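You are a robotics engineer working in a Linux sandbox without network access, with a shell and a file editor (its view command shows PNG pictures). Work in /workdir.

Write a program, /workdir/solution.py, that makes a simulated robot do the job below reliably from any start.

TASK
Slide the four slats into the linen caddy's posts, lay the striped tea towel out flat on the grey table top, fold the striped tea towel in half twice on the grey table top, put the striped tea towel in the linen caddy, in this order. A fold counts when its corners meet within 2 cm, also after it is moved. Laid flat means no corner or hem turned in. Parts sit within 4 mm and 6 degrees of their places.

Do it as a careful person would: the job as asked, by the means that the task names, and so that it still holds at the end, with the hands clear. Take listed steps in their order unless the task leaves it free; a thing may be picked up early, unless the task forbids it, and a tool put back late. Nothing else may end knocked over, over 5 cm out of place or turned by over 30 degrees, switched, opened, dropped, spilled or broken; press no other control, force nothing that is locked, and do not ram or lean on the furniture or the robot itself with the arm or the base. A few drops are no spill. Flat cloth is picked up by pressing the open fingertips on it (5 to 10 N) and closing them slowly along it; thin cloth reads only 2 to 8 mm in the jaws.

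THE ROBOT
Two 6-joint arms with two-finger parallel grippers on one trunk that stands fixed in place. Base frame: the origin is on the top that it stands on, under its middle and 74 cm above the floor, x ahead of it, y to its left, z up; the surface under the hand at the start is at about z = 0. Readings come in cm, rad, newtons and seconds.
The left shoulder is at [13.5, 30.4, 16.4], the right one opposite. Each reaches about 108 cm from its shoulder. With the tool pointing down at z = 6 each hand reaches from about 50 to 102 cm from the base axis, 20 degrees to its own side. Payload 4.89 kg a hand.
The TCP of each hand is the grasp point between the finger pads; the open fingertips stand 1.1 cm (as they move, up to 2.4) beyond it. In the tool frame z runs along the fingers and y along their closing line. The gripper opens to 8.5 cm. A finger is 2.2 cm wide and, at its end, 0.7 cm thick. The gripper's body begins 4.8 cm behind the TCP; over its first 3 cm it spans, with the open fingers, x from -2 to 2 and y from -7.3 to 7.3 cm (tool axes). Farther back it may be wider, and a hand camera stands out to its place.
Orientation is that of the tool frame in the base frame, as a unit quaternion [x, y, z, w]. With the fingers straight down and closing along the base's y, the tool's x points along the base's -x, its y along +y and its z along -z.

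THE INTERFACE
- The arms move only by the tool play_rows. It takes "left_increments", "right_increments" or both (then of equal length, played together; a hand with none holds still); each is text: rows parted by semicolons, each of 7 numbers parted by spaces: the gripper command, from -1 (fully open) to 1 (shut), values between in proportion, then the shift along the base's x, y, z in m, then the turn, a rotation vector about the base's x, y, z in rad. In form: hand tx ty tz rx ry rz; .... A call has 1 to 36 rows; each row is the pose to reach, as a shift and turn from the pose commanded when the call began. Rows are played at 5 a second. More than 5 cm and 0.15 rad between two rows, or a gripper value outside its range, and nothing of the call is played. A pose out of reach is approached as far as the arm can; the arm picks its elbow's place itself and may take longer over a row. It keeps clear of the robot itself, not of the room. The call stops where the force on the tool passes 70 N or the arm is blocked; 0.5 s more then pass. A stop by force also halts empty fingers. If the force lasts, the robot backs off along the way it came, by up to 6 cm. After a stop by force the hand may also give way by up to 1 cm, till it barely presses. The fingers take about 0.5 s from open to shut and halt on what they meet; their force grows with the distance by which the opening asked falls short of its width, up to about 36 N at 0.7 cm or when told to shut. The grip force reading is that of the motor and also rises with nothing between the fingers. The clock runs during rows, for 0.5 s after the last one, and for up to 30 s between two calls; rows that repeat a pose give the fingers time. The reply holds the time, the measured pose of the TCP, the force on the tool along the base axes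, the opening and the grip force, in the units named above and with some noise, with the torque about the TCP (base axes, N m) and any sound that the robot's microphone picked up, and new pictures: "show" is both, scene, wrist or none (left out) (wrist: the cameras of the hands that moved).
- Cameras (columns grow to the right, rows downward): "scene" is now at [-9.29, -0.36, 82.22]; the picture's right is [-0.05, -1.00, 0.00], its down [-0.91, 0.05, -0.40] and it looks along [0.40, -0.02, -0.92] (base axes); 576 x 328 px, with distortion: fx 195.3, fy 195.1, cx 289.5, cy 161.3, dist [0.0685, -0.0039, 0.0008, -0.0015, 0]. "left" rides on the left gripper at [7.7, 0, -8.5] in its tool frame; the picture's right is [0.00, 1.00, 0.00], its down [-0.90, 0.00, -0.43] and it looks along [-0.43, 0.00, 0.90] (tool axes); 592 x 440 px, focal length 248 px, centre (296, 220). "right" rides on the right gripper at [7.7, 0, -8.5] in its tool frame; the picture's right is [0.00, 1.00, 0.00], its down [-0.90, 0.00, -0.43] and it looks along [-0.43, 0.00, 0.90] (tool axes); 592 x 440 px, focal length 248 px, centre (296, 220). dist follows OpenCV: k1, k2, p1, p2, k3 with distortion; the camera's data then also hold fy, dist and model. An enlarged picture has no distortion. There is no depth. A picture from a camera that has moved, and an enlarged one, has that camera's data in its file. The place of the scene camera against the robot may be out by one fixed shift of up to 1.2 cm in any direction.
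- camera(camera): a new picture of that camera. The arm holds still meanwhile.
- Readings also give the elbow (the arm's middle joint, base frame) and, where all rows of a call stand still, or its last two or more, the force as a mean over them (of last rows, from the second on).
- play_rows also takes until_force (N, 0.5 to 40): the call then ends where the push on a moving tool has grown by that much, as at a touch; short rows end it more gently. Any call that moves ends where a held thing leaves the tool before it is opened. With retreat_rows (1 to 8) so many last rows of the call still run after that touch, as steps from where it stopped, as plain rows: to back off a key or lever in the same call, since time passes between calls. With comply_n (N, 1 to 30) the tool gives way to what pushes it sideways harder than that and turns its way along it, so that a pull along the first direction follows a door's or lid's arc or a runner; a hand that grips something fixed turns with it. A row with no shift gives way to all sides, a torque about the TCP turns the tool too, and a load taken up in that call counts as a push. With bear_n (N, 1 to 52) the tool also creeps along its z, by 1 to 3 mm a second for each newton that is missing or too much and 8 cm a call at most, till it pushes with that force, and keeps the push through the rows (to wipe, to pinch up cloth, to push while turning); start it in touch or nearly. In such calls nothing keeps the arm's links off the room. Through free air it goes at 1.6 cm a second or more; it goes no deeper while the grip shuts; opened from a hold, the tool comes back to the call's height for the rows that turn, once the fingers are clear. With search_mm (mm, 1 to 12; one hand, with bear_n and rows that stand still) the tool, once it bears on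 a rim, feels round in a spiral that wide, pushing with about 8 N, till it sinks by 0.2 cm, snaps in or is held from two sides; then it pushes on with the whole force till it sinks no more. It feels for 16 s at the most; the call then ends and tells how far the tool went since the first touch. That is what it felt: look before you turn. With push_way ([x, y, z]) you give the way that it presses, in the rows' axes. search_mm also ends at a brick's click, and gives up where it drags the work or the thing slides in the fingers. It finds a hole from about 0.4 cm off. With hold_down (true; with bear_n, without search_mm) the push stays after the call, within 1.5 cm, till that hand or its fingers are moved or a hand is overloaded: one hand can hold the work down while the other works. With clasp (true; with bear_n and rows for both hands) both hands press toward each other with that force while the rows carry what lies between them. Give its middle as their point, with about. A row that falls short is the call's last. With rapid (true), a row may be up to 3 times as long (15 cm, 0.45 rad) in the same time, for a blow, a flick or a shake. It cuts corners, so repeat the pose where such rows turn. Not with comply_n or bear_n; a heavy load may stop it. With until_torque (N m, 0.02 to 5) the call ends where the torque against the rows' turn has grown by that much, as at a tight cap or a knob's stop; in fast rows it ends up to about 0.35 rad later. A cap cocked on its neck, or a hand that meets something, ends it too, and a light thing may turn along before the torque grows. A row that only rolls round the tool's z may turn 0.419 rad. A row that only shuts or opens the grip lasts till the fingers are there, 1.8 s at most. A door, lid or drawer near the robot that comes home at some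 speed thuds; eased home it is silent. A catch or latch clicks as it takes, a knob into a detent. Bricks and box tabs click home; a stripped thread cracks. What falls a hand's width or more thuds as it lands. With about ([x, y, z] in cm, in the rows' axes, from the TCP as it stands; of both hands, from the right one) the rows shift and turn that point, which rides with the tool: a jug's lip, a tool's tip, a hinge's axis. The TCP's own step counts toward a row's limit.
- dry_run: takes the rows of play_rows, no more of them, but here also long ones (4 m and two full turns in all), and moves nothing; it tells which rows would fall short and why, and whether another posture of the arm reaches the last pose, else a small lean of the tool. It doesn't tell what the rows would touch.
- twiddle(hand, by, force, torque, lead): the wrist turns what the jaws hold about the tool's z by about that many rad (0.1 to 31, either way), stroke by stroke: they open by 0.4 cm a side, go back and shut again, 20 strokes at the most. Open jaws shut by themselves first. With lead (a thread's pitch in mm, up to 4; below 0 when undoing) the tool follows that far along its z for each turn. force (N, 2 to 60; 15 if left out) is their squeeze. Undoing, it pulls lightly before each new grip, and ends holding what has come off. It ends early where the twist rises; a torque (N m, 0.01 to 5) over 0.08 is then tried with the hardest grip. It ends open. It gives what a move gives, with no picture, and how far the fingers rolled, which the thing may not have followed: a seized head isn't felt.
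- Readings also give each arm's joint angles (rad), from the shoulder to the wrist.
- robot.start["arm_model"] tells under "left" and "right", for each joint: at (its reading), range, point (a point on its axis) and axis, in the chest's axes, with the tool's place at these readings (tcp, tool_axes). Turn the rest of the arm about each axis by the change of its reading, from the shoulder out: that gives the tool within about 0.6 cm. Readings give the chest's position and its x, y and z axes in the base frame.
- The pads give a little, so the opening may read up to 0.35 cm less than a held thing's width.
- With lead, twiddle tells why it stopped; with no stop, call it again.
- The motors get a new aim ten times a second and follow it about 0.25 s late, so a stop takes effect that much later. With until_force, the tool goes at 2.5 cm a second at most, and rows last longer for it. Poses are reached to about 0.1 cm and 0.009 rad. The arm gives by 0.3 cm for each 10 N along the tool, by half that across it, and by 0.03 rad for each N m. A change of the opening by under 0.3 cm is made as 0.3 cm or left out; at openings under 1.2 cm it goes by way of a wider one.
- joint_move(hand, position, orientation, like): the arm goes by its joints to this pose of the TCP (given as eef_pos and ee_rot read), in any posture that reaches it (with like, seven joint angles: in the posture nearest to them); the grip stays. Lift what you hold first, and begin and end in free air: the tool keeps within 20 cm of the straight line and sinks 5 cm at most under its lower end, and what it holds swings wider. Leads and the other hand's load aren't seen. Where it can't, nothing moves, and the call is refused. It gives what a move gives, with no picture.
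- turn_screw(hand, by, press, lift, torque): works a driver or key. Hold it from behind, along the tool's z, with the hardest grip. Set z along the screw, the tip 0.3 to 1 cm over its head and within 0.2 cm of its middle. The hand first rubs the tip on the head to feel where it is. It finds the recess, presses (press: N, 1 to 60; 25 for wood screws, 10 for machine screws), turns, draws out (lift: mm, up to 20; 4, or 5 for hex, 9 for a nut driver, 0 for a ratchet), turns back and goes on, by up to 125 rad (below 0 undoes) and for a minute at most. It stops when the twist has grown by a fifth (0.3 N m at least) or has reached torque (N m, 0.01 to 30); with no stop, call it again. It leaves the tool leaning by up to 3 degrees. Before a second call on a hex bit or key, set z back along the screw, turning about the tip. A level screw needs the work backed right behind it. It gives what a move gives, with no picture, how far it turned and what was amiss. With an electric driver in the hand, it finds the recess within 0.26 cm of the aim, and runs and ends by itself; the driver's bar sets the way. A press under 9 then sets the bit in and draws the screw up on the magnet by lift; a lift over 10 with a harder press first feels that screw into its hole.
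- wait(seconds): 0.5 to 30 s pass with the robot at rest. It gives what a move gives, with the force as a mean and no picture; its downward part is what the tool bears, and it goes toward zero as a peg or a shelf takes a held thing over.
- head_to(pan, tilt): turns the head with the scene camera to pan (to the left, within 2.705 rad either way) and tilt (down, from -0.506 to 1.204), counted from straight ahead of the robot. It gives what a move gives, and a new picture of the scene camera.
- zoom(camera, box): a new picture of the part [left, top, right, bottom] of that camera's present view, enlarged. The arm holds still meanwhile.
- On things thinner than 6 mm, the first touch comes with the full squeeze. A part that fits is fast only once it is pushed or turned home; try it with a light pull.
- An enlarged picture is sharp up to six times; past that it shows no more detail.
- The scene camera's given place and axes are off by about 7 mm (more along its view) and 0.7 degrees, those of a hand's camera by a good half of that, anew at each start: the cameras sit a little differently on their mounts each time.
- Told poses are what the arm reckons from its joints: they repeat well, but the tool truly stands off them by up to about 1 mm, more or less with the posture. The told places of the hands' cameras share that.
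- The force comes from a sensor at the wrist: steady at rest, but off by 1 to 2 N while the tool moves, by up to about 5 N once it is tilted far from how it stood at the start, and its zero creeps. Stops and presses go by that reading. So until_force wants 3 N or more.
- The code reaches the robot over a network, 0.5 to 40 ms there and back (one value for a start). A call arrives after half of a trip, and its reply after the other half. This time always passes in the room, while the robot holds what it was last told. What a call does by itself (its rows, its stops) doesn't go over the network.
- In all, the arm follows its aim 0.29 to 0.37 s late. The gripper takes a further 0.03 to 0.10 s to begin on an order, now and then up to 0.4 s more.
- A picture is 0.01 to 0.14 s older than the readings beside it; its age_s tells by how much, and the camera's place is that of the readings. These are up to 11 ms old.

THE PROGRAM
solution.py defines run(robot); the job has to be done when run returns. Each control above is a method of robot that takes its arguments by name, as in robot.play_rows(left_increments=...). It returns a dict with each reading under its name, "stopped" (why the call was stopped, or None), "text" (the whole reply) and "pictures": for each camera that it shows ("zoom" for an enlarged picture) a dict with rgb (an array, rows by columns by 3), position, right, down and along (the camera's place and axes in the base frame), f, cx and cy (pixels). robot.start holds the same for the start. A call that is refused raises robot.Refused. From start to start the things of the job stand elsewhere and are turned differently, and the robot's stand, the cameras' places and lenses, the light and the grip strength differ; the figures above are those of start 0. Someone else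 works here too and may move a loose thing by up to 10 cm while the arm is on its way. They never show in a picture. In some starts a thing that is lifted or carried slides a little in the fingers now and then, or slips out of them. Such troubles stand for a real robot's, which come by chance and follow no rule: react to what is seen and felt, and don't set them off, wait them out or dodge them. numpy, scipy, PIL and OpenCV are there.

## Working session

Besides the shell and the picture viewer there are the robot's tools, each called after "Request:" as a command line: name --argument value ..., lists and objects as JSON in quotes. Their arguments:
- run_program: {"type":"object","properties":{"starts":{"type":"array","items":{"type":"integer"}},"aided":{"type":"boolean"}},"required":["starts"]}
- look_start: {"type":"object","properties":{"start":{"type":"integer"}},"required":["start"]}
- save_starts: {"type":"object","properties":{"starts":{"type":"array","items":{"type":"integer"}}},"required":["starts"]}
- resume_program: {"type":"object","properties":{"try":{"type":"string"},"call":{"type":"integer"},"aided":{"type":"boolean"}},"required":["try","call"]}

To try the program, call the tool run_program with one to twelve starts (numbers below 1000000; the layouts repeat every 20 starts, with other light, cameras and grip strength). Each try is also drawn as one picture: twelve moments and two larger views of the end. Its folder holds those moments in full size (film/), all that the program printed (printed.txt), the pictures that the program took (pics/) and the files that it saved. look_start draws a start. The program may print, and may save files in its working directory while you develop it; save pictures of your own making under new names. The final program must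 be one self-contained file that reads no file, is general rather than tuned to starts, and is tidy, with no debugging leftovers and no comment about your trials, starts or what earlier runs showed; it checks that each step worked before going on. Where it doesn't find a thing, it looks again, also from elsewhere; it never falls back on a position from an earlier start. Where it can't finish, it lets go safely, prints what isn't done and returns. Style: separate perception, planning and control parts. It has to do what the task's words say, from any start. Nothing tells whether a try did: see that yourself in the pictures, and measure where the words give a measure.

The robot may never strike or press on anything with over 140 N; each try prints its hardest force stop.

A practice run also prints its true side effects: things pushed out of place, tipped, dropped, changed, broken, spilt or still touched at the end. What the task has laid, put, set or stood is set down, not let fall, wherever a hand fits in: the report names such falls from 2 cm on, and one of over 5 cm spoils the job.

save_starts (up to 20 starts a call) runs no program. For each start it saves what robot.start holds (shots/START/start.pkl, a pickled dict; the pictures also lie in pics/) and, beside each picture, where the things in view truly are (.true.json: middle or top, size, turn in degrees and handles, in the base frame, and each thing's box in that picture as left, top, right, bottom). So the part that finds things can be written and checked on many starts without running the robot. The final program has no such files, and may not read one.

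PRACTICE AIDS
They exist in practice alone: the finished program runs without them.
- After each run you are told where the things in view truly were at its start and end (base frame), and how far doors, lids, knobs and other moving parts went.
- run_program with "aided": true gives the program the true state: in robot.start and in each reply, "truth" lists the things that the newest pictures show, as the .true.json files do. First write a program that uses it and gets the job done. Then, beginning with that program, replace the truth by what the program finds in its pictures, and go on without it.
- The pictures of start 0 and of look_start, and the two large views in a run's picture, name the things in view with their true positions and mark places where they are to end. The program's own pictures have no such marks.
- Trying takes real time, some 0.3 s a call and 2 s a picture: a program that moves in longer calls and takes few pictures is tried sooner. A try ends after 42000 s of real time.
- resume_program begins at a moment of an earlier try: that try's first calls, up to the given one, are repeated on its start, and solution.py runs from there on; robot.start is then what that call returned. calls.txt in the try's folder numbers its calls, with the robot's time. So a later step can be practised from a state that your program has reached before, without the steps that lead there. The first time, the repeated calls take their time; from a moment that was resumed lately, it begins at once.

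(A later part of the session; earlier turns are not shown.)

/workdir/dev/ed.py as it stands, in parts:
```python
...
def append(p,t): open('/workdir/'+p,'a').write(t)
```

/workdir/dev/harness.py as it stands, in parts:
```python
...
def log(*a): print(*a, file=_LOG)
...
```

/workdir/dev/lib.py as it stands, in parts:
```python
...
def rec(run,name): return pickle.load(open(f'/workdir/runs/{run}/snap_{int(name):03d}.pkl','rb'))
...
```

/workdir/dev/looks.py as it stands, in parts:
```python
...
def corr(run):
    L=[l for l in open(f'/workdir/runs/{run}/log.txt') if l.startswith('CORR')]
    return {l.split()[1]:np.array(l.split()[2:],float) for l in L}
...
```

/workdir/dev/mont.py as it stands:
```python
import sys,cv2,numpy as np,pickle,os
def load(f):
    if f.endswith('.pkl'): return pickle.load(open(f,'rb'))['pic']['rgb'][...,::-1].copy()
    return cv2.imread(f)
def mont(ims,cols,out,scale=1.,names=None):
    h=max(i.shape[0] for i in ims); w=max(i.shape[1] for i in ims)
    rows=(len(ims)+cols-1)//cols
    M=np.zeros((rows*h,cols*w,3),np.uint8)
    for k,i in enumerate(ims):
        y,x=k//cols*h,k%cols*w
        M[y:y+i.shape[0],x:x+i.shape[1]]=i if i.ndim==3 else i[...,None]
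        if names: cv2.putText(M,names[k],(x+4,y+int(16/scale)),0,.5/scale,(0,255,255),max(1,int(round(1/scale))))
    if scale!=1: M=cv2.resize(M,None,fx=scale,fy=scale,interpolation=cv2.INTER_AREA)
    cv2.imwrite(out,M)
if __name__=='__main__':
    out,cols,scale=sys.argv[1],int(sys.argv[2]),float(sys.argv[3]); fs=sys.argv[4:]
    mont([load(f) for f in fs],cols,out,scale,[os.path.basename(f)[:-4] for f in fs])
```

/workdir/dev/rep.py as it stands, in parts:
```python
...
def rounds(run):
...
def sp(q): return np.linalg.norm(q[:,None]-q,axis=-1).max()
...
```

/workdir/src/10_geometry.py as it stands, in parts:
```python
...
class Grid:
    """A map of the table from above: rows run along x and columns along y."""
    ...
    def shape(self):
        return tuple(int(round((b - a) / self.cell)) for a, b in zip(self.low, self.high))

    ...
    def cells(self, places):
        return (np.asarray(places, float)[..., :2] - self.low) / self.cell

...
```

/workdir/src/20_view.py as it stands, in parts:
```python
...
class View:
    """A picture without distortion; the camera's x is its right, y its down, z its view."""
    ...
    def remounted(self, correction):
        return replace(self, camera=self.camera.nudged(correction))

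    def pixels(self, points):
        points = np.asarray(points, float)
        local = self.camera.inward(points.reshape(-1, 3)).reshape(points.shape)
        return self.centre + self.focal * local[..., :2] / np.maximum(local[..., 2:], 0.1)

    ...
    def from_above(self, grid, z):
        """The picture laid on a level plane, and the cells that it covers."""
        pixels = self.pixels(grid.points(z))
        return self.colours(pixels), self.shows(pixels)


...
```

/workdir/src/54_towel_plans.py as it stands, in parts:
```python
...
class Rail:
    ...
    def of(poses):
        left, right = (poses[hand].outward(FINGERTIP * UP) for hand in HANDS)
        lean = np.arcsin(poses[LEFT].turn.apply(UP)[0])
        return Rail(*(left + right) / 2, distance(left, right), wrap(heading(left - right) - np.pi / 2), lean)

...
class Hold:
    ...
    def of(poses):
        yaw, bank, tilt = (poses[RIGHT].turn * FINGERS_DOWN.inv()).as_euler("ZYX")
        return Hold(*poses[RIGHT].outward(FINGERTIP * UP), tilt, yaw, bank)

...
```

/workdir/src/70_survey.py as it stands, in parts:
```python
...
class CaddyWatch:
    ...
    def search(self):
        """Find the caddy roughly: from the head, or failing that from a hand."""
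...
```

```bash
cd /workdir && cat dev/seq.py; cd dev && python3 seq.py 073 | cut -c1-900
```

```text
"""Compact story of each run: looks, actions, setbacks."""
import sys, re, glob, ast
import numpy as np
for run in sorted(glob.glob('/workdir/runs/'+sys.argv[1]+'*')):
    out=[]; last=None; z=None; op=''
    for l in open(run+'/log.txt'):
        m=re.match(r'#(\d+) t=([\d.]+) (\S+)',l)
        if m:
            n,t,who=m.groups()
            for a in ('take_flat','take_hem','take_up','take_out','let_go','fold_lengthwise','fold_across','stow'):
                if a in who and a!=last:
                    if a=='let_go': out.append('!'+op)
                    else: out.append(a.replace('take_','').replace('fold_','').upper())
                    last=a
            ops=re.findall(r'op([\d.]+)',l)
            if ops and 'let_go' not in who: op='/'.join(ops)
        elif l.startswith('#') and 'PIC' in l and '([[' in l:
            c=np.array(ast.literal_eval(l[l.index('([['):])[0]); n=l.split()[0][1:]
        elif l.startswith('TOWEL'):
            a=float(re.search(r'area ([\d.]+)',l).group(1)); s=np.array(re.search(r'size \[([^\]]*)\]',l).group(1).split(),float); u=float(re.search(r'uneven ([\d.]+)',l).group(1))
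            if a>0.9:
                near=c[np.argsort(c[:,0])[:2]]; near=near[np.argsort(-near[:,1])]
                mis=np.abs(s-[30.8,46]*2).max()
                out.append('[#%s %s z%.1f,%.1f]'%(n,'flat' if mis<1.3 and u<1.9 and a>0.96 else 'a%.2f m%.1f u%.1f'%(a,mis,u),*near[:,2]))
            else: out.append('[%.2f]'%a)
            last=None if last!='take_up' else last
        elif l.startswith('SETBACK'): out.append('SB:'+l[8:40].strip())
    print(run[-3:],'t=%s'%t,' '.join(out)); print()
172 t=969.7 [0.22] UP [0.44] [0.87] HEM [#196 flat z1.2,1.1] LENGTHWISE [0.53] ACROSS [0.51] ACROSS [0.28] STOW [0.26] OUT !0.23 OUT !0.23 OUT !0.23 OUT !0.23 [0.35] UP [0.48] [0.60] HEM [#374 flat z1.5,1.4] LENGTHWISE [0.52] ACROSS [0.49] ACROSS [0.27] STOW [0.25]

173 t=843.5 [0.21] UP [0.48] [0.88] HEM [#198 flat z1.2,1.2] LENGTHWISE [0.53] ACROSS [0.50] ACROSS [0.27] STOW [0.25] OUT !0.23 OUT !0.23 OUT !0.23 OUT !0.23 [0.37] UP [0.38] [0.62] HEM [#372 flat z0.3,1.3] HEM

174 t=841.0 [0.21] UP [0.43] [0.82] HEM [#196 flat z0.1,1.2] LENGTHWISE [0.53] ACROSS [0.50] ACROSS [0.27] STOW [0.25] OUT !0.36 OUT !0.36 OUT !0.36 OUT !0.36 [0.33] UP [0.50] [0.59] HEM [0.72] UP [0.48]

175 t=846.7 [0.22] UP [0.43] [0.59] HEM [#192 a0.99 m2.9 u1.5 z0.1,1.1] HEM [#214 flat z0.7,1.1] HEM [#237 a1.03 m1.3 u1.4 z0.1,1.1] UP [0.48] [0.60] HEM [#295 a0.94 m3.4 u1.9 z2.6,1.7] HEM [#319 flat z1.0,0.1] HEM !0.24/0.2 [#341 flat z1.0,0.1] UP [0.51] [0.60] HEM

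176 t=965.5 !0.0 [0.22] UP [0.49] [0.90] HEM [#218 flat z1.3,1.1] LENGTHWISE [0.53] ACROSS [0.50] ACROSS [0.27] STOW [0.25] OUT !0.85 OUT !0.85 OUT !0.85 OUT !0.85 [0.35] UP [0.38] [0.54] HEM [#398 flat z1.7,1.2] LENGTHWISE [0.53] ACROSS [0.50] ACROSS [0.27] STOW [0.25]

177 t=848.5 [0.21] UP [0.45] [0.87] HEM [#196 flat z1.2,1.2] LENGTHWISE [0.53] ACROSS [0.50] ACROSS [0.27] STOW [0.25] OUT !0.2 OUT !0.2 OUT !0.2 OUT !0.2 [0.40] HEM [0.62] UP [0.36] [0.58] HEM [0.86] HEM

178 t=812.2 [0.22] UP [0.49] [0.56] HEM [#196 flat z0.1,1.2] HEM [#228 flat z1.3,1.5] LENGTHWISE [0.52] ACROSS [0.50] ACROSS [0.27] STOW [0.25] OUT !0.21 OUT !0.21 OUT !0.21 OUT !0.21 [0.32] UP [0.29] [0.40] HEM

179 t=939.5 !0.0 [0.21] UP [0.49] [0.83] HEM [#240 flat z1.3,1.2] LENGTHWISE [0.53] ACROSS [0.50] ACROSS [0.27] STOW [0.24] OUT !0.28 OUT !0.28 OUT !0.28 OUT !0.28 [0.31] UP [0.32] [0.54] HEM [#429 a0.98 m1.7 u2.2 z1.0,0.4] HEM [#454 flat z0.1,0.3] HEM

180 t=946.5 [0.21] UP [0.42] [0.90] HEM [#202 flat z1.3,0.9] LENGTHWISE [0.53] ACROSS [0.50] ACROSS [0.27] STOW [0.25] OUT !0.24 OUT !0.24 OUT !0.24 OUT !0.24 [0.39] UP [0.55] [#356 a1.02 m0.9 u2.0 z0.1,0.1] HEM [#380 flat z2.1,1.0] LENGTHWISE [0.54] ACROSS [0.51] ACROSS [0.28] STOW [0.25]

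184 t=801.6 [0.21] UP [0.39] [0.42] HEM [0.39] UP [0.42] [0.59] HEM [#255 a1.00 m1.4 u2.0 z1.0,2.1] HEM [#279 a1.01 m1.8 u1.7 z1.2,1.0] HEM [#302 flat z1.2,1.5] UP [0.43] [0.60] HEM [#369 a0.97 m2.6 u1.9 z0.1,0.1] HEM

187 t=828.2 [0.21] UP [0.42] [0.88] HEM [#205 flat z1.2,1.1] LENGTHWISE [0.53] ACROSS [0.50] ACROSS [0.26] STOW [0.24] OUT !0.19 OUT !0.19 OUT !0.19 OUT !0.19 [0.31] UP [0.35] [0.46] [0.44] [0.57] HEM

189 t=818.4 !0.0 [0.21] UP [0.51] [0.58] HEM [0.86] HEM [#243 a0.96 m3.6 u1.1 z0.1,1.1] HEM [#264 a0.96 m3.4 u1.1 z2.1,0.9] UP [0.36] [0.53] [0.56] [0.59] HEM [#369 flat z0.3,0.2] HEM
```

```bash
cd /workdir && cat dev/looks.py; cat dev/t30.py; cat dev/lg.sh; ls -la model/s4.pkl; cat model/s4.py
```

```text
import sys; sys.path.insert(0,'/workdir/dev')
from lib import *
import re
def corr(run):
    L=[l for l in open(f'/workdir/runs/{run}/log.txt') if l.startswith('CORR')]
    return {l.split()[1]:np.array(l.split()[2:],float) for l in L}
if __name__=='__main__':
  scale=float(sys.argv[1]); rows=[]
  for run in sys.argv[2:]:
    run=os.path.basename(run); s=int(run.split('start')[1]); ims=[]
    for p in pics(run,'k/overview'):
        r=rec(run,p); t,im=draw_towel(View.of(r['pic']).remounted(corr(run).get(r['cam'],np.zeros(6))),room_of(s),r['truth'],scale=scale)
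        im=np.ascontiguousarray(im); cv2.putText(im,f'{s}:{p}',(2,12),0,.4,(0,255,255)); ims.append(im)
    rows.append(ims)
  n=max(map(len,rows)); n=min(n,int(1600/rows[0][0].shape[1]))
  mont([im for r in rows for im in r+[r[0]*0]*(-len(r)%n)],n,'/workdir/v/a.png')
import sys; sys.path.insert(0,'/workdir/dev')
from looks import *
from rep import rounds,sp,f
ims=[];names=[]
for run in sorted(glob.glob('/workdir/runs/'+sys.argv[1]+'*')):
    b=os.path.basename(run)
    for S in rounds(run):
        if sys.argv[-1] not in S: continue
        for k in sys.argv[2:]:
            r=rec(b,S[k][2]); 
            if k in('fold1','fold2','stowed'):
                m=S[k][1].mean(0); g=Grid((m[0]-15,m[1]-15),(m[0]+15,m[1]+15),30/190) if k!='fold1' else Grid((m[0]-26,m[1]-26),(m[0]+26,m[1]+26),52/190)
                im=View.of(r['pic']).remounted(corr(b).get(r['cam'],np.zeros(6))).from_above(g,.5)[0][::-1,::-1,::-1].astype(np.uint8).copy()
            else: im=cv2.resize(r['pic']['rgb'][...,::-1],(190,190),interpolation=cv2.INTER_AREA)
            ims.append(im); names.append(run[-3:]+k+' %.1f'%sp(S[k][0]))
mont(ims,8//len(sys.argv[2:])*len(sys.argv[2:]),'/workdir/v/a.png',1,names)
#!/bin/bash
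# lg.sh run from to
awk -v a=$2 -v b=$3 '/^#/{n=substr($1,2)+0} n>=a&&n<=b' /workdir/runs/$1/log.txt | grep -v "peek" | sed 's/ T\[[^]]*\]//g; s/stopped in row//; s/the force on the tool changed.*//' | cut -c1-${4:-210}
-rw-r--r-- 1 agent agent 66988 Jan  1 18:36 model/s4.pkl
from f2 import *
import pickle
P=[dict(k=1.5e-5,flip=1,mu=2,mut=1.),dict(k=2e-5,flip=0,mu=2,mut=1.),dict(k=2e-5,flip=1,mu=1.5,mut=1.,yld=.6),dict(k=3e-5,flip=1,mu=2,mut=1.),dict(k=3e-5,flip=2,mu=2,mut=1.),dict(k=3e-5,flip=0,mu=1.1,mut=1.)]
def arch(v):
    i,p,z,i2,z2,b,t1=v
    return [(0.2,0,10,.6,0),(.5,i/3,17,t1,0),((p+.56)/2,.85*i,(z+18)/2,-.6,b),(p,i,z,-1,b),((p+1.02)/2,i*i2,z2,-1.05,b),(.97,0,3.2,-1.05,b/2),LAID]
if __name__=='__main__':
    from multiprocessing import Pool
    rng=np.random.default_rng(0); t0=time.time(); out=[]
    with Pool(1) as pool:
      while time.time()-t0<3300:
        v=np.round([rng.uniform(5,10),rng.uniform(.72,.9),rng.uniform(6,12),rng.uniform(.2,.6),rng.uniform(3.5,7),rng.uniform(-.3,.3),rng.uniform(-.4,.3)],2)
        r=[x[1] for x in pool.map(trial,[('',p,k%2 if k>1 else 1,arch(v)) for k,p in enumerate(P)])]
        out.append((v,r)); pickle.dump(out,open('s4.pkl','wb'))
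```

```bash
cd /workdir/dev && cat lib.py | head -80; grep -h "RIMH" ../runs/073*/log.txt | awk '{print $2,$3}' | sort -n | tr '\n' ';'; ls ../runs/073_start175 | head -30
```

```text
import glob,pickle,json,sys,time,os
for _f in sorted(glob.glob('/workdir/src/*.py')): exec(compile(open(_f).read(),_f,'exec'),globals())
from mont import mont
np.set_printoptions(precision=3,suppress=True,linewidth=170)
def snap(run,name): return View.of(pickle.load(open(f'/workdir/runs/{run}/snap_{name}.pkl','rb'))['pic'])
def truth0(s): return json.load(open(f'/workdir/shots/{s%20}/pics/000_scene.true.json'))['things']
def drawm(m,pose,s=2):
    im=cv2.resize(m.view.rgb[...,::-1],None,fx=s,fy=s,interpolation=cv2.INTER_CUBIC); e=m.errors(pose)
    for p,q,x in zip(m.view.pixels(pose.outward(m.points)),m.pixels,e):
        cv2.circle(im,tuple(np.round((p+.5)*s-.5).astype(int).tolist()),1,(255,0,0) if abs(x)<1 else (0,0,255),-1)
    return im
def rec(run,name): return pickle.load(open(f'/workdir/runs/{run}/snap_{int(name):03d}.pkl','rb'))
def tagged(run,tag):
    L=open(f'/workdir/runs/{run}/log.txt').read().split('\n')
    return ['%03d'%int(L[i-1].split()[0][1:]) for i,l in enumerate(L) if l.startswith(tag)]
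def pics(run,pat=''):
    return ['%03d'%int(l.split()[0][1:]) for l in open(f'/workdir/runs/{run}/log.txt') if ' PIC ' in l and pat in l]
def u8(x,lo=0,hi=1): return np.clip((np.asarray(x,float)-lo)/(hi-lo)*255,0,255).astype(np.uint8)
def room_of(s):
    T=truth0(s); c=[t for t in T if t['name']=='linen caddy'][0]; tb=[t for t in T if 'table' in t['name']][0]
    return Room(tb['top'][0]+39.5,tb['top'][1]-59.45,caddy_body(Pose(at_height(c['centre']),spin(np.radians(c['yaw']-90)))))
def draw_towel(v,room,truth=None,box=((-46,3),(-2,72)),scale=1.):
    rgb,seen=v.from_above(TOWEL_MAP,CLOTH_TOP); im=rgb[...,::-1].astype(np.uint8).copy(); im[~seen]=0; t=Towel.on_table(v,room)
    px=lambda p: tuple(int(round(x)) for x in TOWEL_MAP.cells(p)[::-1])
    if t:
        cv2.polylines(im,[np.array([px(p) for p in t.outline])],True,(0,0,255),1)
        for c in t.corners:
            cv2.circle(im,px(c.place),4,(0,255,0) if c.is_true else (255,0,255),1)
            if c.score>0: cv2.line(im,px(c.place),px(c.place+5*c.score*c.hem),(0,200,0),2)
    for th in truth or []:
        for c in th.get('own_corners',[]): cv2.circle(im,px(c),2,(255,0,0),-1)
    a=TOWEL_MAP.cells([room.far+box[0][0],room.right+box[1][0]]).astype(int).clip(0); b=TOWEL_MAP.cells([room.far+box[0][1],room.right+box[1][1]]).astype(int)
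    im=im[a[0]:b[0],a[1]:b[1]][::-1,::-1]
    return t,cv2.resize(im,None,fx=scale,fy=scale,interpolation=cv2.INTER_AREA)
0.1 -0.74;0.1 0.0;0.1 0.15;0.1 0.8;0.3 -0.48;0.3 0.0;0.9 0.78;1.0 0.9;1.0 1.09;1.1 0.87;1.1 0.88;1.1 0.9;1.2 0.88;1.2 0.89;1.2 0.93;1.2 0.93;1.2 0.95;1.2 0.96;1.2 0.96;1.2 1.07;1.2 1.12;1.3 1.05;1.3 1.07;1.3 1.1;1.3 1.14;1.4 1.21;1.5 1.21;1.5 1.28;1.7 1.48;2.1 1.63;calls.txt
film
film.png
log.txt
pics
printed.txt
snap_003.pkl
snap_006.pkl
snap_009.pkl
snap_012.pkl
snap_015.pkl
snap_018.pkl
snap_021.pkl
snap_024.pkl
snap_027.pkl
snap_030.pkl
snap_032.pkl
snap_035.pkl
snap_038.pkl
snap_041.pkl
snap_043.pkl
snap_050.pkl
snap_063.pkl
snap_064.pkl
snap_066.pkl
snap_073.pkl
snap_086.pkl
snap_087.pkl
snap_089.pkl
snap_096.pkl
```

```bash
cd /workdir/dev && cat > t50.py <<'EOF'
"""montage of all near-flat looks in given runs"""
import sys; sys.path.insert(0,'/workdir/dev')
from looks import *
ims=[];names=[]
for run in sys.argv[1:]:
    n=None
    for l in open(f'/workdir/runs/{run}/log.txt'):
        if l.startswith('#') and 'PIC' in l: n=int(l.split()[0][1:])
        if l.startswith('TOWEL') and float(re.search(r'area ([\d.]+)',l).group(1))>0.9:
            r=rec(run,n); c=np.array([t['own_corners'] for t in r['truth'] if 'own_corners' in t][0]); m=c.mean(0)
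            g=Grid((m[0]-20,m[1]-27),(m[0]+20,m[1]+27),54/380)
            im=View.of(r['pic']).remounted(corr(run).get(r['cam'],np.zeros(6))).from_above(g,.3)[0][::-1,::-1,::-1].astype(np.uint8).copy()
            for q in c:
                p=g.cells(q[:2]); p=(int(g.shape[1]-1-p[1]),int(g.shape[0]-1-p[0])); cv2.circle(im,p,2,(255,0,0),-1); cv2.putText(im,'%.1f'%q[2],(p[0]-12,p[1]+(14 if q[0]<m[0] else -6)),0,.4,(255,0,0))
            ims.append(im); names.append(run[-3:]+' #%d'%n)
mont(ims,4,'/workdir/v/a.png',1,names)
EOF
python3 t50.py 073_start175 073_start184 073_start189
```

```text
(no output)
```

View /workdir/v/a.png

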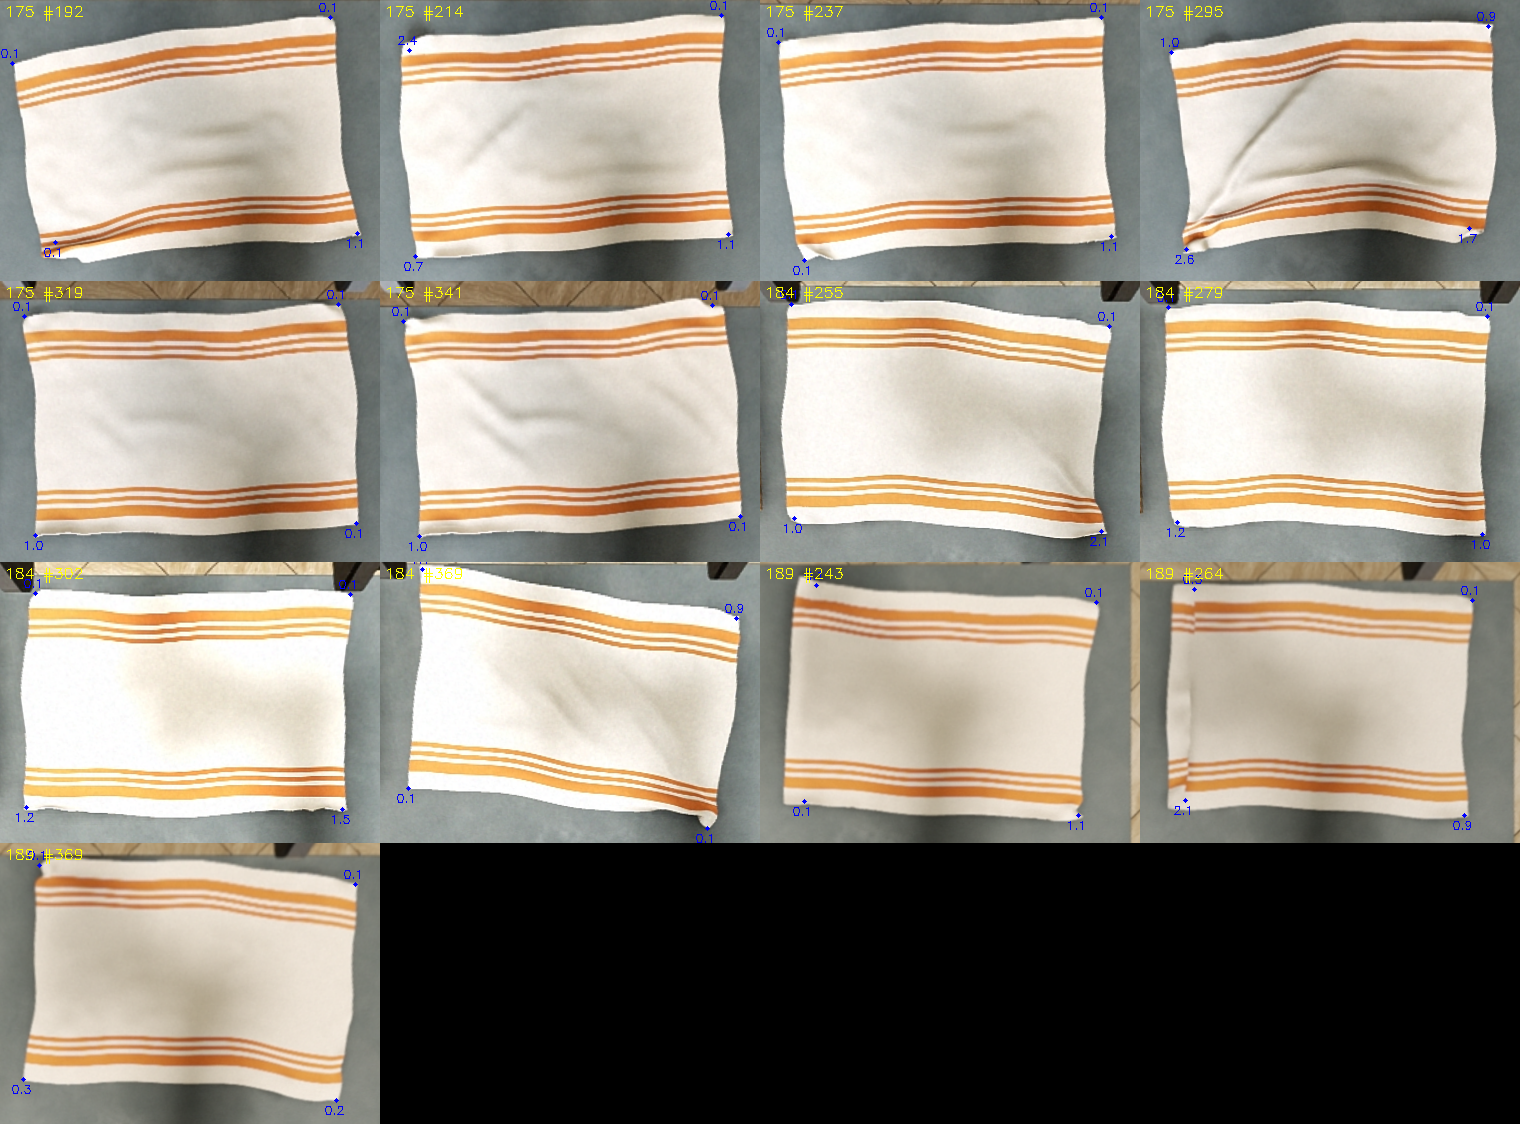

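```bash
cd /workdir && grep -n "TOWEL\|find_room\|hem_ends\|RIMH" runs/073_start184/log.txt | cut -c1-330 | sed -n 8,24p; echo; grep -n "TOWEL\|find_room\|RIMH\|SETB\|STOP.*left" runs/073_start175/log.txt | cut -c1-330 | sed -n 4,24p
```

```text
217:  > hem_ends None (0.0s)
233:TOWEL  area 0.42 size [13.51 48.8   1.45 54.66] uneven 6.3 oblong [[37.3, -4.4], [49.4, -10.4], [45.1, -59.0], [43.6, -58.6]] [([37.6, -4.4], 0.98)]
259:TOWEL  area 0.59 size [29.58 22.15 29.1  54.4 ] uneven 6.0 oblong [[32.2, -2.9], [57.7, -17.7], [56.8, -39.9], [33.5, -57.3]] [([57.2, -39.2], 1.05), ([58.0, -18.5], 0.97), ([32.3, -3.0], 0.54)]
260:  > hem_ends {left: Corner([57.97, -18.52], [-0.44, -0.9], [-0.78, 0.62], 0.973, 1.000), right: Corner([33.81, -57.28], [0.49, 0.87], [0.04, 1.0], 0.144, 0.551)} (0.0s)
286:TOWEL  area 1.00 size [31.6  46.38 29.43 45.07] uneven 2.0 oblong [[38.5, 0.5], [70.1, 1.1], [65.9, -45.1], [36.5, -44.5]] [([36.6, -44.4], 1.03), ([65.8, -44.9], 0.99), ([38.4, 0.2], 0.88)]
287:  > hem_ends {left: Corner([38.44, 0.2], [-0.09, -1.0], [0.98, 0.21], 0.884, 1.000), right: Corner([36.58, -44.44], [-0.17, 0.98], [0.98, 0.2], 1.031, 1.000)} (0.0s)
314:TOWEL  area 1.01 size [30.66 45.8  31.24 44.2 ] uneven 1.7 oblong [[38.2, -0.0], [68.9, 1.1], [67.9, -44.7], [36.6, -44.2]] [([36.8, -44.1], 1.0), ([67.8, -44.6], 0.97), ([68.6, 1.1], 0.99), ([38.2, -0.3], 0.92)]
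315:  > hem_ends {left: Corner([68.57, 1.11], [0.13, -0.99], [-1.0, -0.03], 0.995, 1.000), right: Corner([67.77, -44.61], [0.04, 1.0], [-1.0, 0.04], 0.974, 1.000)} (0.0s)
341:TOWEL  area 1.02 size [30.44 46.18 31.58 45.96] uneven 1.3 oblong [[38.3, 0.4], [68.7, -0.6], [69.8, -46.8], [38.2, -45.6]] [([38.4, -45.5], 0.98), ([69.8, -46.2], 0.68), ([68.4, -0.6], 0.81), ([38.4, 0.3], 1.03)]
359:TOWEL  area 0.43 size [ 2.84 52.94  2.53 52.23] uneven 13.0 oblong [[33.0, -7.4], [35.5, -6.2], [45.5, -58.2], [43.0, -58.7]] [([53.5, -30.6], 0.88), ([35.5, -6.3], 0.4)]
389:TOWEL  area 0.60 size [28.78 23.15 27.64 53.82] uneven 5.4 oblong [[33.6, -3.6], [57.1, -20.1], [56.7, -43.3], [33.0, -57.4]] [([58.4, -41.1], 0.81), ([57.1, -20.5], 1.05)]
390:  > hem_ends {left: Corner([57.14, -20.46], [-0.56, -0.83], [-0.85, 0.53], 1.054, 0.982), right: Corner([33.5, -57.61], [-0.09, 1.0], [0.9, 0.44], 0.117, 1.000)} (0.0s)
419:TOWEL  area 0.97 size [31.57 46.09 30.51 43.36] uneven 1.9 oblong [[39.7, -0.4], [71.2, -2.0], [64.3, -47.5], [34.1, -43.4]] [([64.2, -47.4], 0.89), ([71.1, -2.1], 1.1), ([39.8, -0.6], 1.08)]
420:  > hem_ends {left: Corner([71.13, -2.05], [0.0, -1.0], [-1.0, 0.0], 1.097, 1.000), right: Corner([64.22, -47.41], [0.38, 0.92], [-1.0, -0.03], 0.888, 1.000)} (0.0s)

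129:#127 t=178.8 t_all/keep_trying/fit_next/advance/slide_in/push | l [45.48, 18.44, 4.71] y-0.2 F[0.3, 0.2, 1.1] T[-0.03, 0.14, 0.0] op0.59 STOP stopped in row 13 (left hand): the force on the tool changed by as much as was asked; the 
141:  > find_room Room(66.625, -70.725, BP([45.51  7.45 -0.  ] y0.02)[-0.  0.]) (0.0s)
142:TOWEL  area 0.22 size [17.51 21.96  8.5  18.77] uneven 4.3 oblong [[44.5, -15.8], [57.7, -27.4], [37.7, -36.5], [32.2, -30.0]] [([53.0, -34.2], 0.56), ([41.1, -20.2], 0.43), ([35.8, -20.5], 1.05), ([33.1, -25.2], 0.35)]
159:TOWEL  area 0.43 size [ 2.81 51.55 21.65 36.33] uneven 5.9 oblong [[48.5, -17.8], [51.2, -16.9], [45.7, -68.1], [33.0, -50.6]] [([33.3, -50.8], 0.46), ([45.7, -68.0], 0.44), ([55.1, -32.2], 0.59), ([55.0, -29.3], 0.72), ([50.8, -16.8], 1.05), ([34.4, -46.5], 0.45)]
162:#150 t=229.8 ake_up/take_corner/pinch/close/gather/touch/push | l [50.04, -19.55, 2.29] y-66.1 F[-0.9, -0.1, 1.6] T[0.01, -0.1, 0.01] op4.93 STOP stopped in row 8 (left hand): the force on the tool changed by as much as was asked; the c
185:TOWEL  area 0.59 size [27.6  24.84 28.42 48.38] uneven 6.0 oblong [[31.7, -10.8], [56.8, -22.2], [58.6, -47.0], [32.9, -59.2]] [([58.6, -46.7], 1.07), ([56.8, -22.5], 1.02)]
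188:#172 t=281.8 g/flatten/take_hem/pinch/close/gather/touch/push | l [33.15, -12.38, 2.32] y-46.7 F[-0.3, -0.2, 1.4] T[0.03, -0.06, -0.01] op4.93 STOP stopped in row 8 (left hand): the force on the tool changed by as much as was asked; the c
211:TOWEL  area 0.99 size [27.86 45.84 31.26 45.63] uneven 1.5 oblong [[30.0, -14.0], [57.6, -10.0], [64.1, -55.4], [33.1, -59.5]] [([33.2, -59.4], 1.02), ([64.0, -55.3], 0.98), ([57.5, -10.2], 0.99)]
214:#194 t=339.0 g/flatten/take_hem/pinch/close/gather/touch/push | l [56.35, -12.8, 2.29] y-74.9 F[-0.9, -0.2, 1.7] T[0.07, -0.06, 0.01] op4.93 STOP stopped in row 8 (left hand): the force on the tool changed by as much as was asked; the c
237:TOWEL  area 1.02 size [30.68 45.8  31.32 45.22] uneven 1.3 oblong [[29.8, -14.8], [60.5, -12.9], [64.3, -58.6], [33.1, -59.9]] [([33.0, -59.6], 1.02), ([64.2, -58.5], 1.06), ([60.2, -12.9], 0.55), ([30.0, -14.9], 0.99)]
240:#216 t=389.4 g/flatten/take_hem/pinch/close/gather/touch/push | l [59.09, -14.71, 2.32] y-122.8 F[-0.6, 0.3, 1.7] T[-0.02, -0.06, 0.0] op4.95 STOP stopped in row 8 (left hand): the force on the tool changed by as much as was asked; the c
264:TOWEL  area 1.03 size [31.19 45.95 31.52 44.66] uneven 1.4 oblong [[30.3, -15.1], [61.3, -11.6], [64.9, -57.4], [33.5, -59.6]] [([33.4, -59.3], 1.04), ([64.8, -57.3], 1.01), ([61.2, -11.7], 1.05), ([30.3, -15.4], 0.77)]
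280:TOWEL  area 0.48 size [ 2.41 53.06  1.98 52.86] uneven 15.5 oblong [[53.0, -14.6], [55.2, -15.4], [45.3, -67.6], [43.5, -66.6]] [([33.3, -36.8], 0.52), ([44.5, -67.3], 0.36), ([53.1, -14.7], 0.48)]
283:#252 t=480.1 ake_up/take_corner/pinch/close/gather/touch/push | l [53.57, -16.8, 2.35] y-77.7 F[-0.5, 0.7, 1.7] T[-0.08, -0.07, 0.0] op4.93 STOP stopped in row 8 (left hand): the force on the tool changed by as much as was asked; the c
307:TOWEL  area 0.60 size [27.54 25.02 27.94 52.97] uneven 5.9 oblong [[32.9, -10.8], [56.2, -25.5], [57.1, -50.5], [32.5, -63.8]] [([32.6, -63.7], 0.93), ([58.8, -48.1], 0.94), ([56.4, -26.0], 1.03), ([34.3, -10.1], 0.78)]
310:#275 t=533.0 g/flatten/take_hem/pinch/close/gather/touch/push | l [34.67, -13.04, 2.28] y-45.1 F[-1.7, 0.6, 1.1] T[-0.03, -0.18, 0.01] op4.93 STOP stopped in row 8 (left hand): the force on the tool changed by as much as was asked; the c
311:#276 t=534.0 g/flatten/take_hem/pinch/close/gather/touch/push | l [34.67, -13.03, 2.28] y-45.1 F[-1.2, 0.2, 1.0] T[0.02, -0.12, 0.01] op4.93 STOP stopped in row 2 (left hand): the force on the tool changed by as much as was asked; the c
312:#277 t=535.1 g/flatten/take_hem/pinch/close/gather/touch/push | l [34.67, -13.02, 2.29] y-45.1 F[-0.6, 0.3, 0.6] T[0.01, -0.04, 0.0] op4.93 STOP stopped in row 3 (left hand): the force on the tool changed by as much as was asked; the c
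333:TOWEL  area 0.94 size [29.07 45.94 29.85 42.62] uneven 1.9 oblong [[29.0, -16.5], [58.0, -14.6], [61.8, -60.4], [32.0, -59.0]] [([32.3, -59.1], 0.38), ([61.7, -60.3], 0.89), ([57.7, -14.6], 1.03), ([29.1, -16.6], 0.84)]
336:#297 t=593.9 g/flatten/take_hem/pinch/close/gather/touch/push | l [56.33, -17.07, 2.3] y-83.8 F[-1.1, -0.1, 1.0] T[0.03, -0.11, -0.02] op4.88 STOP stopped in row 8 (left hand): the force on the tool changed by as much as was asked; the c
337:#298 t=595.0 g/flatten/take_hem/pinch/close/gather/touch/push | l [56.3, -17.05, 2.29] y-83.8 F[-0.7, 0.3, 1.6] T[-0.01, -0.08, 0.0] op4.88 STOP stopped in row 3 (left hand): the force on the tool changed by as much as was asked; the c
```

```bash
cd /workdir/model && python3 - <<'EOF'
import pickle,numpy as np
np.set_printoptions(precision=2,suppress=True,linewidth=200)
o=pickle.load(open('s4.pkl','rb')); print(len(o)); print(o[0])
V=np.array([v for v,r in o]); R=np.array([[np.r_[tuple(np.atleast_1d(x) for x in rr)] for rr in r] for v,r in o]); print(R.shape)
EOF
sed -n 1,80p f2.py
```

```text
60
(array([8.18, 0.77, 6.25, 0.21, 6.35, 0.25, 0.02]), [(np.float64(1.4505420470611472), array([-0.02, -1.48,  1.13]), array([0.09, 0.39, 0.09]), np.float64(3.741377107608053)), (np.float64(1.4156585546635696), array([-0.18, -1.08,  1.31]), array([0.17, 0.47, 0.09]), np.float64(2.2291821668777767)), (np.float64(1.8934439961526182), array([ 0.52, -1.05,  1.09]), array([-0.09,  0.51,  0.1 ]), np.float64(2.1700134587008515)), (np.float64(1.7298997367212505), array([ 0.77, -0.87,  1.81]), array([-0.01,  0.42,  0.1 ]), np.float64(2.2217584730756945)), (np.float64(1.76293187266411), array([ 11.22, -11.75,   0.56]), array([-0.1 ,  0.58,  0.1 ]), np.float64(4.047281597101326)), (np.float64(1.6465968520483303), array([ 0.13, -1.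  ,  1.21]), array([0.07, 0.38, 0.09]), np.float64(2.1674376993619173))])
(60, 6, 8)
from cloth import *
from scipy.ndimage import uniform_filter1d
import sys; sys.path.insert(0,'../dev')
from mont import mont
def pose(h): return np.array(h[:3]),R.from_euler('ZYX',[h[5] if len(h)>5 else 0,h[4],h[3]])
def run(c,ways,step=2.2,film=None):
    rows=[np.array(ways[0],float)]
    for a,b in zip(ways,ways[1:]):
        a,b=np.array(a,float),np.array(b,float); n=max(int(np.ceil(max(np.linalg.norm((b-a)[:3]),32*np.linalg.norm((b-a)[3:]))/step))+1,1)
        n=min(n,max(3,int(np.linalg.norm((b-a)[:3])/step)+3)); rows+=[a+(b-a)*(k+1)/n for k in range(n)]
    rows=np.array(rows+[rows[-1]]*2); t=np.arange(0,len(rows)-1,0.05); Q=np.column_stack([np.interp(t,np.arange(len(rows)),r) for r in rows.T]); Q=uniform_filter1d(Q,25,axis=0,mode='nearest')
    marks=set(np.linspace(0,len(Q)-1,7).astype(int)[1:])
    for k,q in enumerate(Q):
        c.step(5,pose(q))
        if film is not None and k in marks: film.append(draw(c,'end',size=(170,170),s=6,org=(-8,30)))
def fold(c,col,arch,film=None,step=2.2):
    x=-(col+.5)*DX; h0=[x,DY,0.25,1.3,0,0]
    pin=[i*NY+j for i in (col,col+1,NX-1-col,NX-2-col) for j in (0,1)]
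    loc=np.array([[(.5 if i in(col,NX-1-col) else -.5)*DX,(-.1 if i<7 else .1),(1-j)*DY] for i in (col,col+1,NX-1-col,NX-2-col) for j in (0,1)])
    c.grip(pin,pose(h0),loc); y1=L-DY-0.1
    ways=[h0,[x,DY,0.9,1.3,0,0]]+[[x-a[1],DY+a[0]*(y1-DY),a[2],a[3],a[4],a[5] if len(a)>5 else 0] for a in arch]
    run(c,ways,step,film); c.release(); c.step(400)
    X=c.X.reshape(NX,NY,3); cs=X[[0,0,-1,-1],[0,-1,0,-1]]
    return np.linalg.norm(cs[:,None]-cs,axis=-1).max(),X[7,0]-X[7,-1],X[0,-1]-[0,L,0],X[...,2].max()
LAID=(1,0,1.6,-1.05,0)
def old(b,early=0,inset=0): return [(0.2,0,10,.6,0),(.5,.3*inset,18.5,0,-early*b),(.7,.6*inset,15,-.9,-(1+early)*b/2),(.85,inset,11,-1.25,-b),(.96,.8*inset,6,-1.15,0),LAID]
_S={}
def trial(a):
    name,par,col,arch=a; key=str(par)
    if key not in _S: c=Cloth(**par); strip(c); _S[key]=(c,c.state())
    c,st=_S[key]; c.restore(st); film=[]; r=fold(c,col,arch,film); top=draw(c,size=(190,170),s=6,org=(-8,34))
    cv2.putText(top,name,(2,12),0,.4,(0,255,255)); return name,r,film[2:]+[top]
def batch(jobs,full=True,n=8,out='../v/a.png'):
    from multiprocessing import Pool
    ims=[]
    with Pool(2) as p:
        for name,r,film in p.imap(trial,jobs):
            print(name,'corners %.1f'%r[0],'crease',r[1].round(1),'drag',r[2][:2].round(1),'top %.1f'%r[3],flush=True); ims+=film if full else film[-1:]
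    mont(ims,10 if full else n,out)
if __name__=='__main__':
    batch([(f'k{k*1e5:.0f} f{f} b{b}',dict(k=k,flip=f),2,old(b)) for k in (2e-5,4e-5,8e-5) for f in (0,1) for b in (0,.6)])
```

```bash
cd /workdir/model && python3 - <<'EOF'
import pickle,numpy as np
np.set_printoptions(precision=2,suppress=True,linewidth=200)
o=pickle.load(open('s4.pkl','rb'))
V=np.array([v for v,r in o]); R=np.array([[np.r_[tuple(np.atleast_1d(x) for x in rr)] for rr in r] for v,r in o])
off=np.hypot(R[...,1],R[...,2]); bad=(off>2.2)|(R[...,0]>2.0)
print('per param bad',bad.mean(0))
s=np.minimum(off,4).mean(1)
for k in np.argsort(s)[:12]: print(V[k],off[k],R[k,:,0].max().round(2),R[k,:,7].max().round(1))
A=np.c_[(V-V.mean(0))/V.std(0),np.ones(len(V))]
print('inset part z inset2 z2 bank tilt'); 
for j in range(6): print(np.linalg.lstsq(A,np.minimum(off[:,j],4),rcond=None)[0])
print(np.linalg.lstsq(A,s,rcond=None)[0])
EOF
```

```text
per param bad [0.42 0.37 0.12 0.28 1.   0.07]
[ 7.52  0.86 11.48  0.39  6.52  0.12 -0.19] [ 0.56  0.26  0.83  1.28 14.38  0.67] 4.78 4.3
[ 8.43  0.84 10.13  0.36  3.97  0.13 -0.03] [ 0.47  0.89  0.55  1.08 14.51  0.77] 5.33 4.0
[ 9.06  0.84 11.75  0.57  6.12  0.22 -0.23] [ 0.7   0.4   1.12  0.96 14.14  0.6 ] 4.47 4.1
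[6.32 0.87 7.04 0.43 6.85 0.13 0.29] [ 1.05  0.97  1.16  0.62 15.26  0.36] 3.27 3.9
[7.12 0.83 6.74 0.57 5.89 0.19 0.23] [ 0.86  0.41  1.49  1.05 15.55  0.71] 4.86 4.1
[ 5.71  0.84 10.29  0.27  4.88  0.25 -0.01] [ 0.9   0.79  1.18  0.98 14.67  0.88] 4.77 6.7
[ 8.01  0.84 11.48  0.23  6.42 -0.07 -0.17] [ 0.89  0.3   1.21  1.62 14.92  0.96] 4.86 4.0
[ 7.92  0.73 10.27  0.43  6.39  0.02  0.17] [ 1.08  1.1   0.85  1.18 16.18  0.91] 1.62 3.9
[ 7.76  0.83 11.09  0.26  4.92  0.25 -0.37] [ 1.38  1.06  0.96  1.   14.97  0.77] 4.28 4.1
[ 9.45  0.87  8.88  0.29  6.31  0.25 -0.21] [ 0.95  0.65  0.94  1.73 14.67  0.94] 6.0 4.3
[ 9.34  0.83  8.98  0.27  5.86 -0.11  0.1 ] [ 1.4   0.42  1.3   1.47 16.03  0.64] 5.0 3.8
[ 7.8   0.77  8.48  0.53  5.69  0.28 -0.14] [ 0.9   1.14  1.28  1.5  15.91  0.42] 2.14 4.0
inset part z inset2 z2 bank tilt
[-0.06  0.   -0.07 -0.05 -0.11 -0.25  0.13  1.47]
[ 0.06  0.02  0.09  0.06 -0.06 -0.08  0.17  1.27]
[-0.06  0.06 -0.01  0.06 -0.08 -0.19  0.02  1.39]
[ 0.06 -0.07 -0.04 -0.01 -0.08 -0.12 -0.12  1.34]
[-0. -0.  0.  0.  0. -0.  0.  4.]
[ 0.01  0.05  0.14 -0.01 -0.    0.04  0.11  0.93]
[ 0.    0.01  0.02  0.01 -0.06 -0.1   0.05  1.74]
```

```bash
cd /workdir/dev && cat > t51.py <<'EOF'
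import sys; sys.path.insert(0,'/workdir/dev')
from looks import *
ims=[];names=[]
for run in sorted(glob.glob('/workdir/runs/'+sys.argv[1]+'*')):
    b=os.path.basename(run); L=open(run+'/log.txt').read().split('\n')
    for i,l in enumerate(L):
        if l.startswith('CLOSE') and l.split()[2]==sys.argv[2]:
            n=int(L[i+1].split()[0][1:]); r=rec(b,n); v=View.of(r['pic']).remounted(corr(b)['right']); im=cv2.resize(v.rgb[...,::-1],(300,300),interpolation=cv2.INTER_AREA)
            c=np.array([t['own_corners'] for t in r['truth'] if 'own_corners' in t][0])
            for p in v.pixels(c)*300/v.size: cv2.circle(im,(int(p[0]),int(p[1])),2,(255,0,0),-1)
            ims.append(im); names.append(b[-3:]+' %.1f'%np.linalg.norm(c[:,None]-c,axis=-1).max())
mont(ims,4,'/workdir/v/a.png',1,names)
EOF
python3 t51.py 073 0
```

```text
(no output)
```

View /workdir/v/a.png

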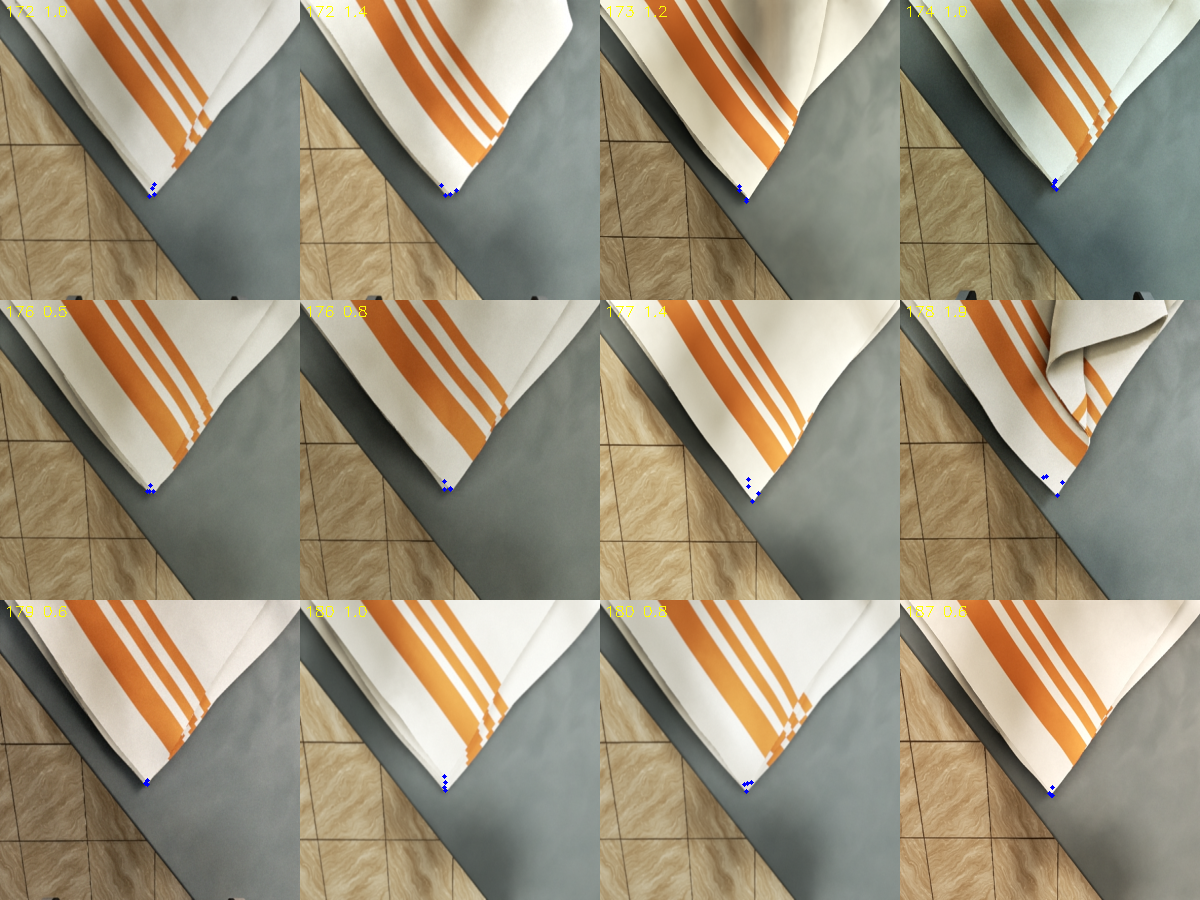

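```bash
cd /workdir/dev && cat rep.py | head -40; cat > t52.py <<'EOF'
import sys; sys.path.insert(0,'/workdir/dev')
from looks import *
from rep import rounds,sp,f
ims=[];names=[];out=[]
k=sys.argv[1]
for pre in sys.argv[2:]:
  for run in sorted(glob.glob('/workdir/runs/'+pre+'*')):
    b=os.path.basename(run)
    for S in rounds(run):
        if k not in S: continue
        r=rec(b,S[k][2]); m=S[k][1].mean(0); g=Grid((m[0]-11,m[1]-15),(m[0]+11,m[1]+15),30/200) if k=='fold2' else Grid((m[0]-15,m[1]-15),(m[0]+15,m[1]+15),30/200)
        im=View.of(r['pic']).remounted(corr(b).get(r['cam'],np.zeros(6))).from_above(g,.5)[0][::-1,::-1,::-1].astype(np.uint8).copy()
        tz=[t['top_z'] for t in r['truth'] if 'own_corners' in t][0]
        ims.append(im); names.append('%d %s %.1f z%.1f'%(len(ims)-1,b[:3]+'/'+b[-3:],sp(S[k][0]),tz)); out.append((b,S[k][2]))
pickle.dump(out,open('/workdir/dev/set_%s.pkl'%k,'wb'))
mont(ims,8,'/workdir/v/a.png',1,names)
EOF
python3 t52.py fold2 070 071 072 073
```

```text
import glob,re,ast,numpy as np,sys
np.set_printoptions(precision=1,suppress=True,linewidth=200)
def rounds(run):
    R=[];S={};c=None;ob=None;tag=None;tune=None;n=0;looks=0
    for l in open(run+'/log.txt'):
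        m=re.search(r'^#(\d+) PIC .*?(\(\[\[.*\))$',l.strip())
        if m:
            c=np.array(ast.literal_eval(m.group(2))[0]); n=int(m.group(1))
            if tag: S[('s_' if 'fold2' in S else '')+tag[0]]=(c,tag[1],n); tag=None
        if l.startswith('TOWEL'): ob=np.array(ast.literal_eval(re.search(r'oblong (\[\[.*?\]\])',l).group(1))); looks+=1
        if l.startswith('TEST {'): S={'tune':ast.literal_eval(l[5:])}; R.append(S); looks=0
        m=re.match(r'TEST (\w+) \[(.*?)\]',l)
        if m: tag=(m.group(1),np.array(m.group(2).split(),float))
        if l.startswith('STAGE'):
            S[l.split()[1]]=(c,ob,n)
            if 'flat' in l: S['looks']=looks; S['i']=[int(np.argmin(np.linalg.norm(c[:,:2]-o,axis=1))) for o in ob]
    return R
def sp(q): return np.linalg.norm(q[:,None]-q,axis=-1).max()
f=lambda a:' '.join('(%.1f %.1f %.1f)'%tuple(p) for p in np.atleast_2d(a))
if __name__=='__main__':
  for run in sorted(glob.glob('/workdir/runs/'+sys.argv[1]+'*')):
    for S in rounds(run):
        if 'fold1' not in S: print(run[23:],'--'); continue
        i=S['i']; o=run[23:]
        for k in sys.argv[2:]:
            if k=='tune': o+=' '+str(list(S[k].values()))
            elif k=='looks': o+=' looks %d'%S[k]
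            elif k not in S: continue
            elif k=='fold1': d=S[k][0][i]; o+=' face%d L%s R%s'%(i[0]%2,f(d[0]-d[1]),f(d[3]-d[2]))
            else:
                q=S[k][0][i]; ref=S[k][1] if S[k][1].ndim==1 else q[0]*[1,1,0]; o+=' |%s#%d %.1f %s'%(k,S[k][2],sp(q),f(q-ref))
        print(o)
```

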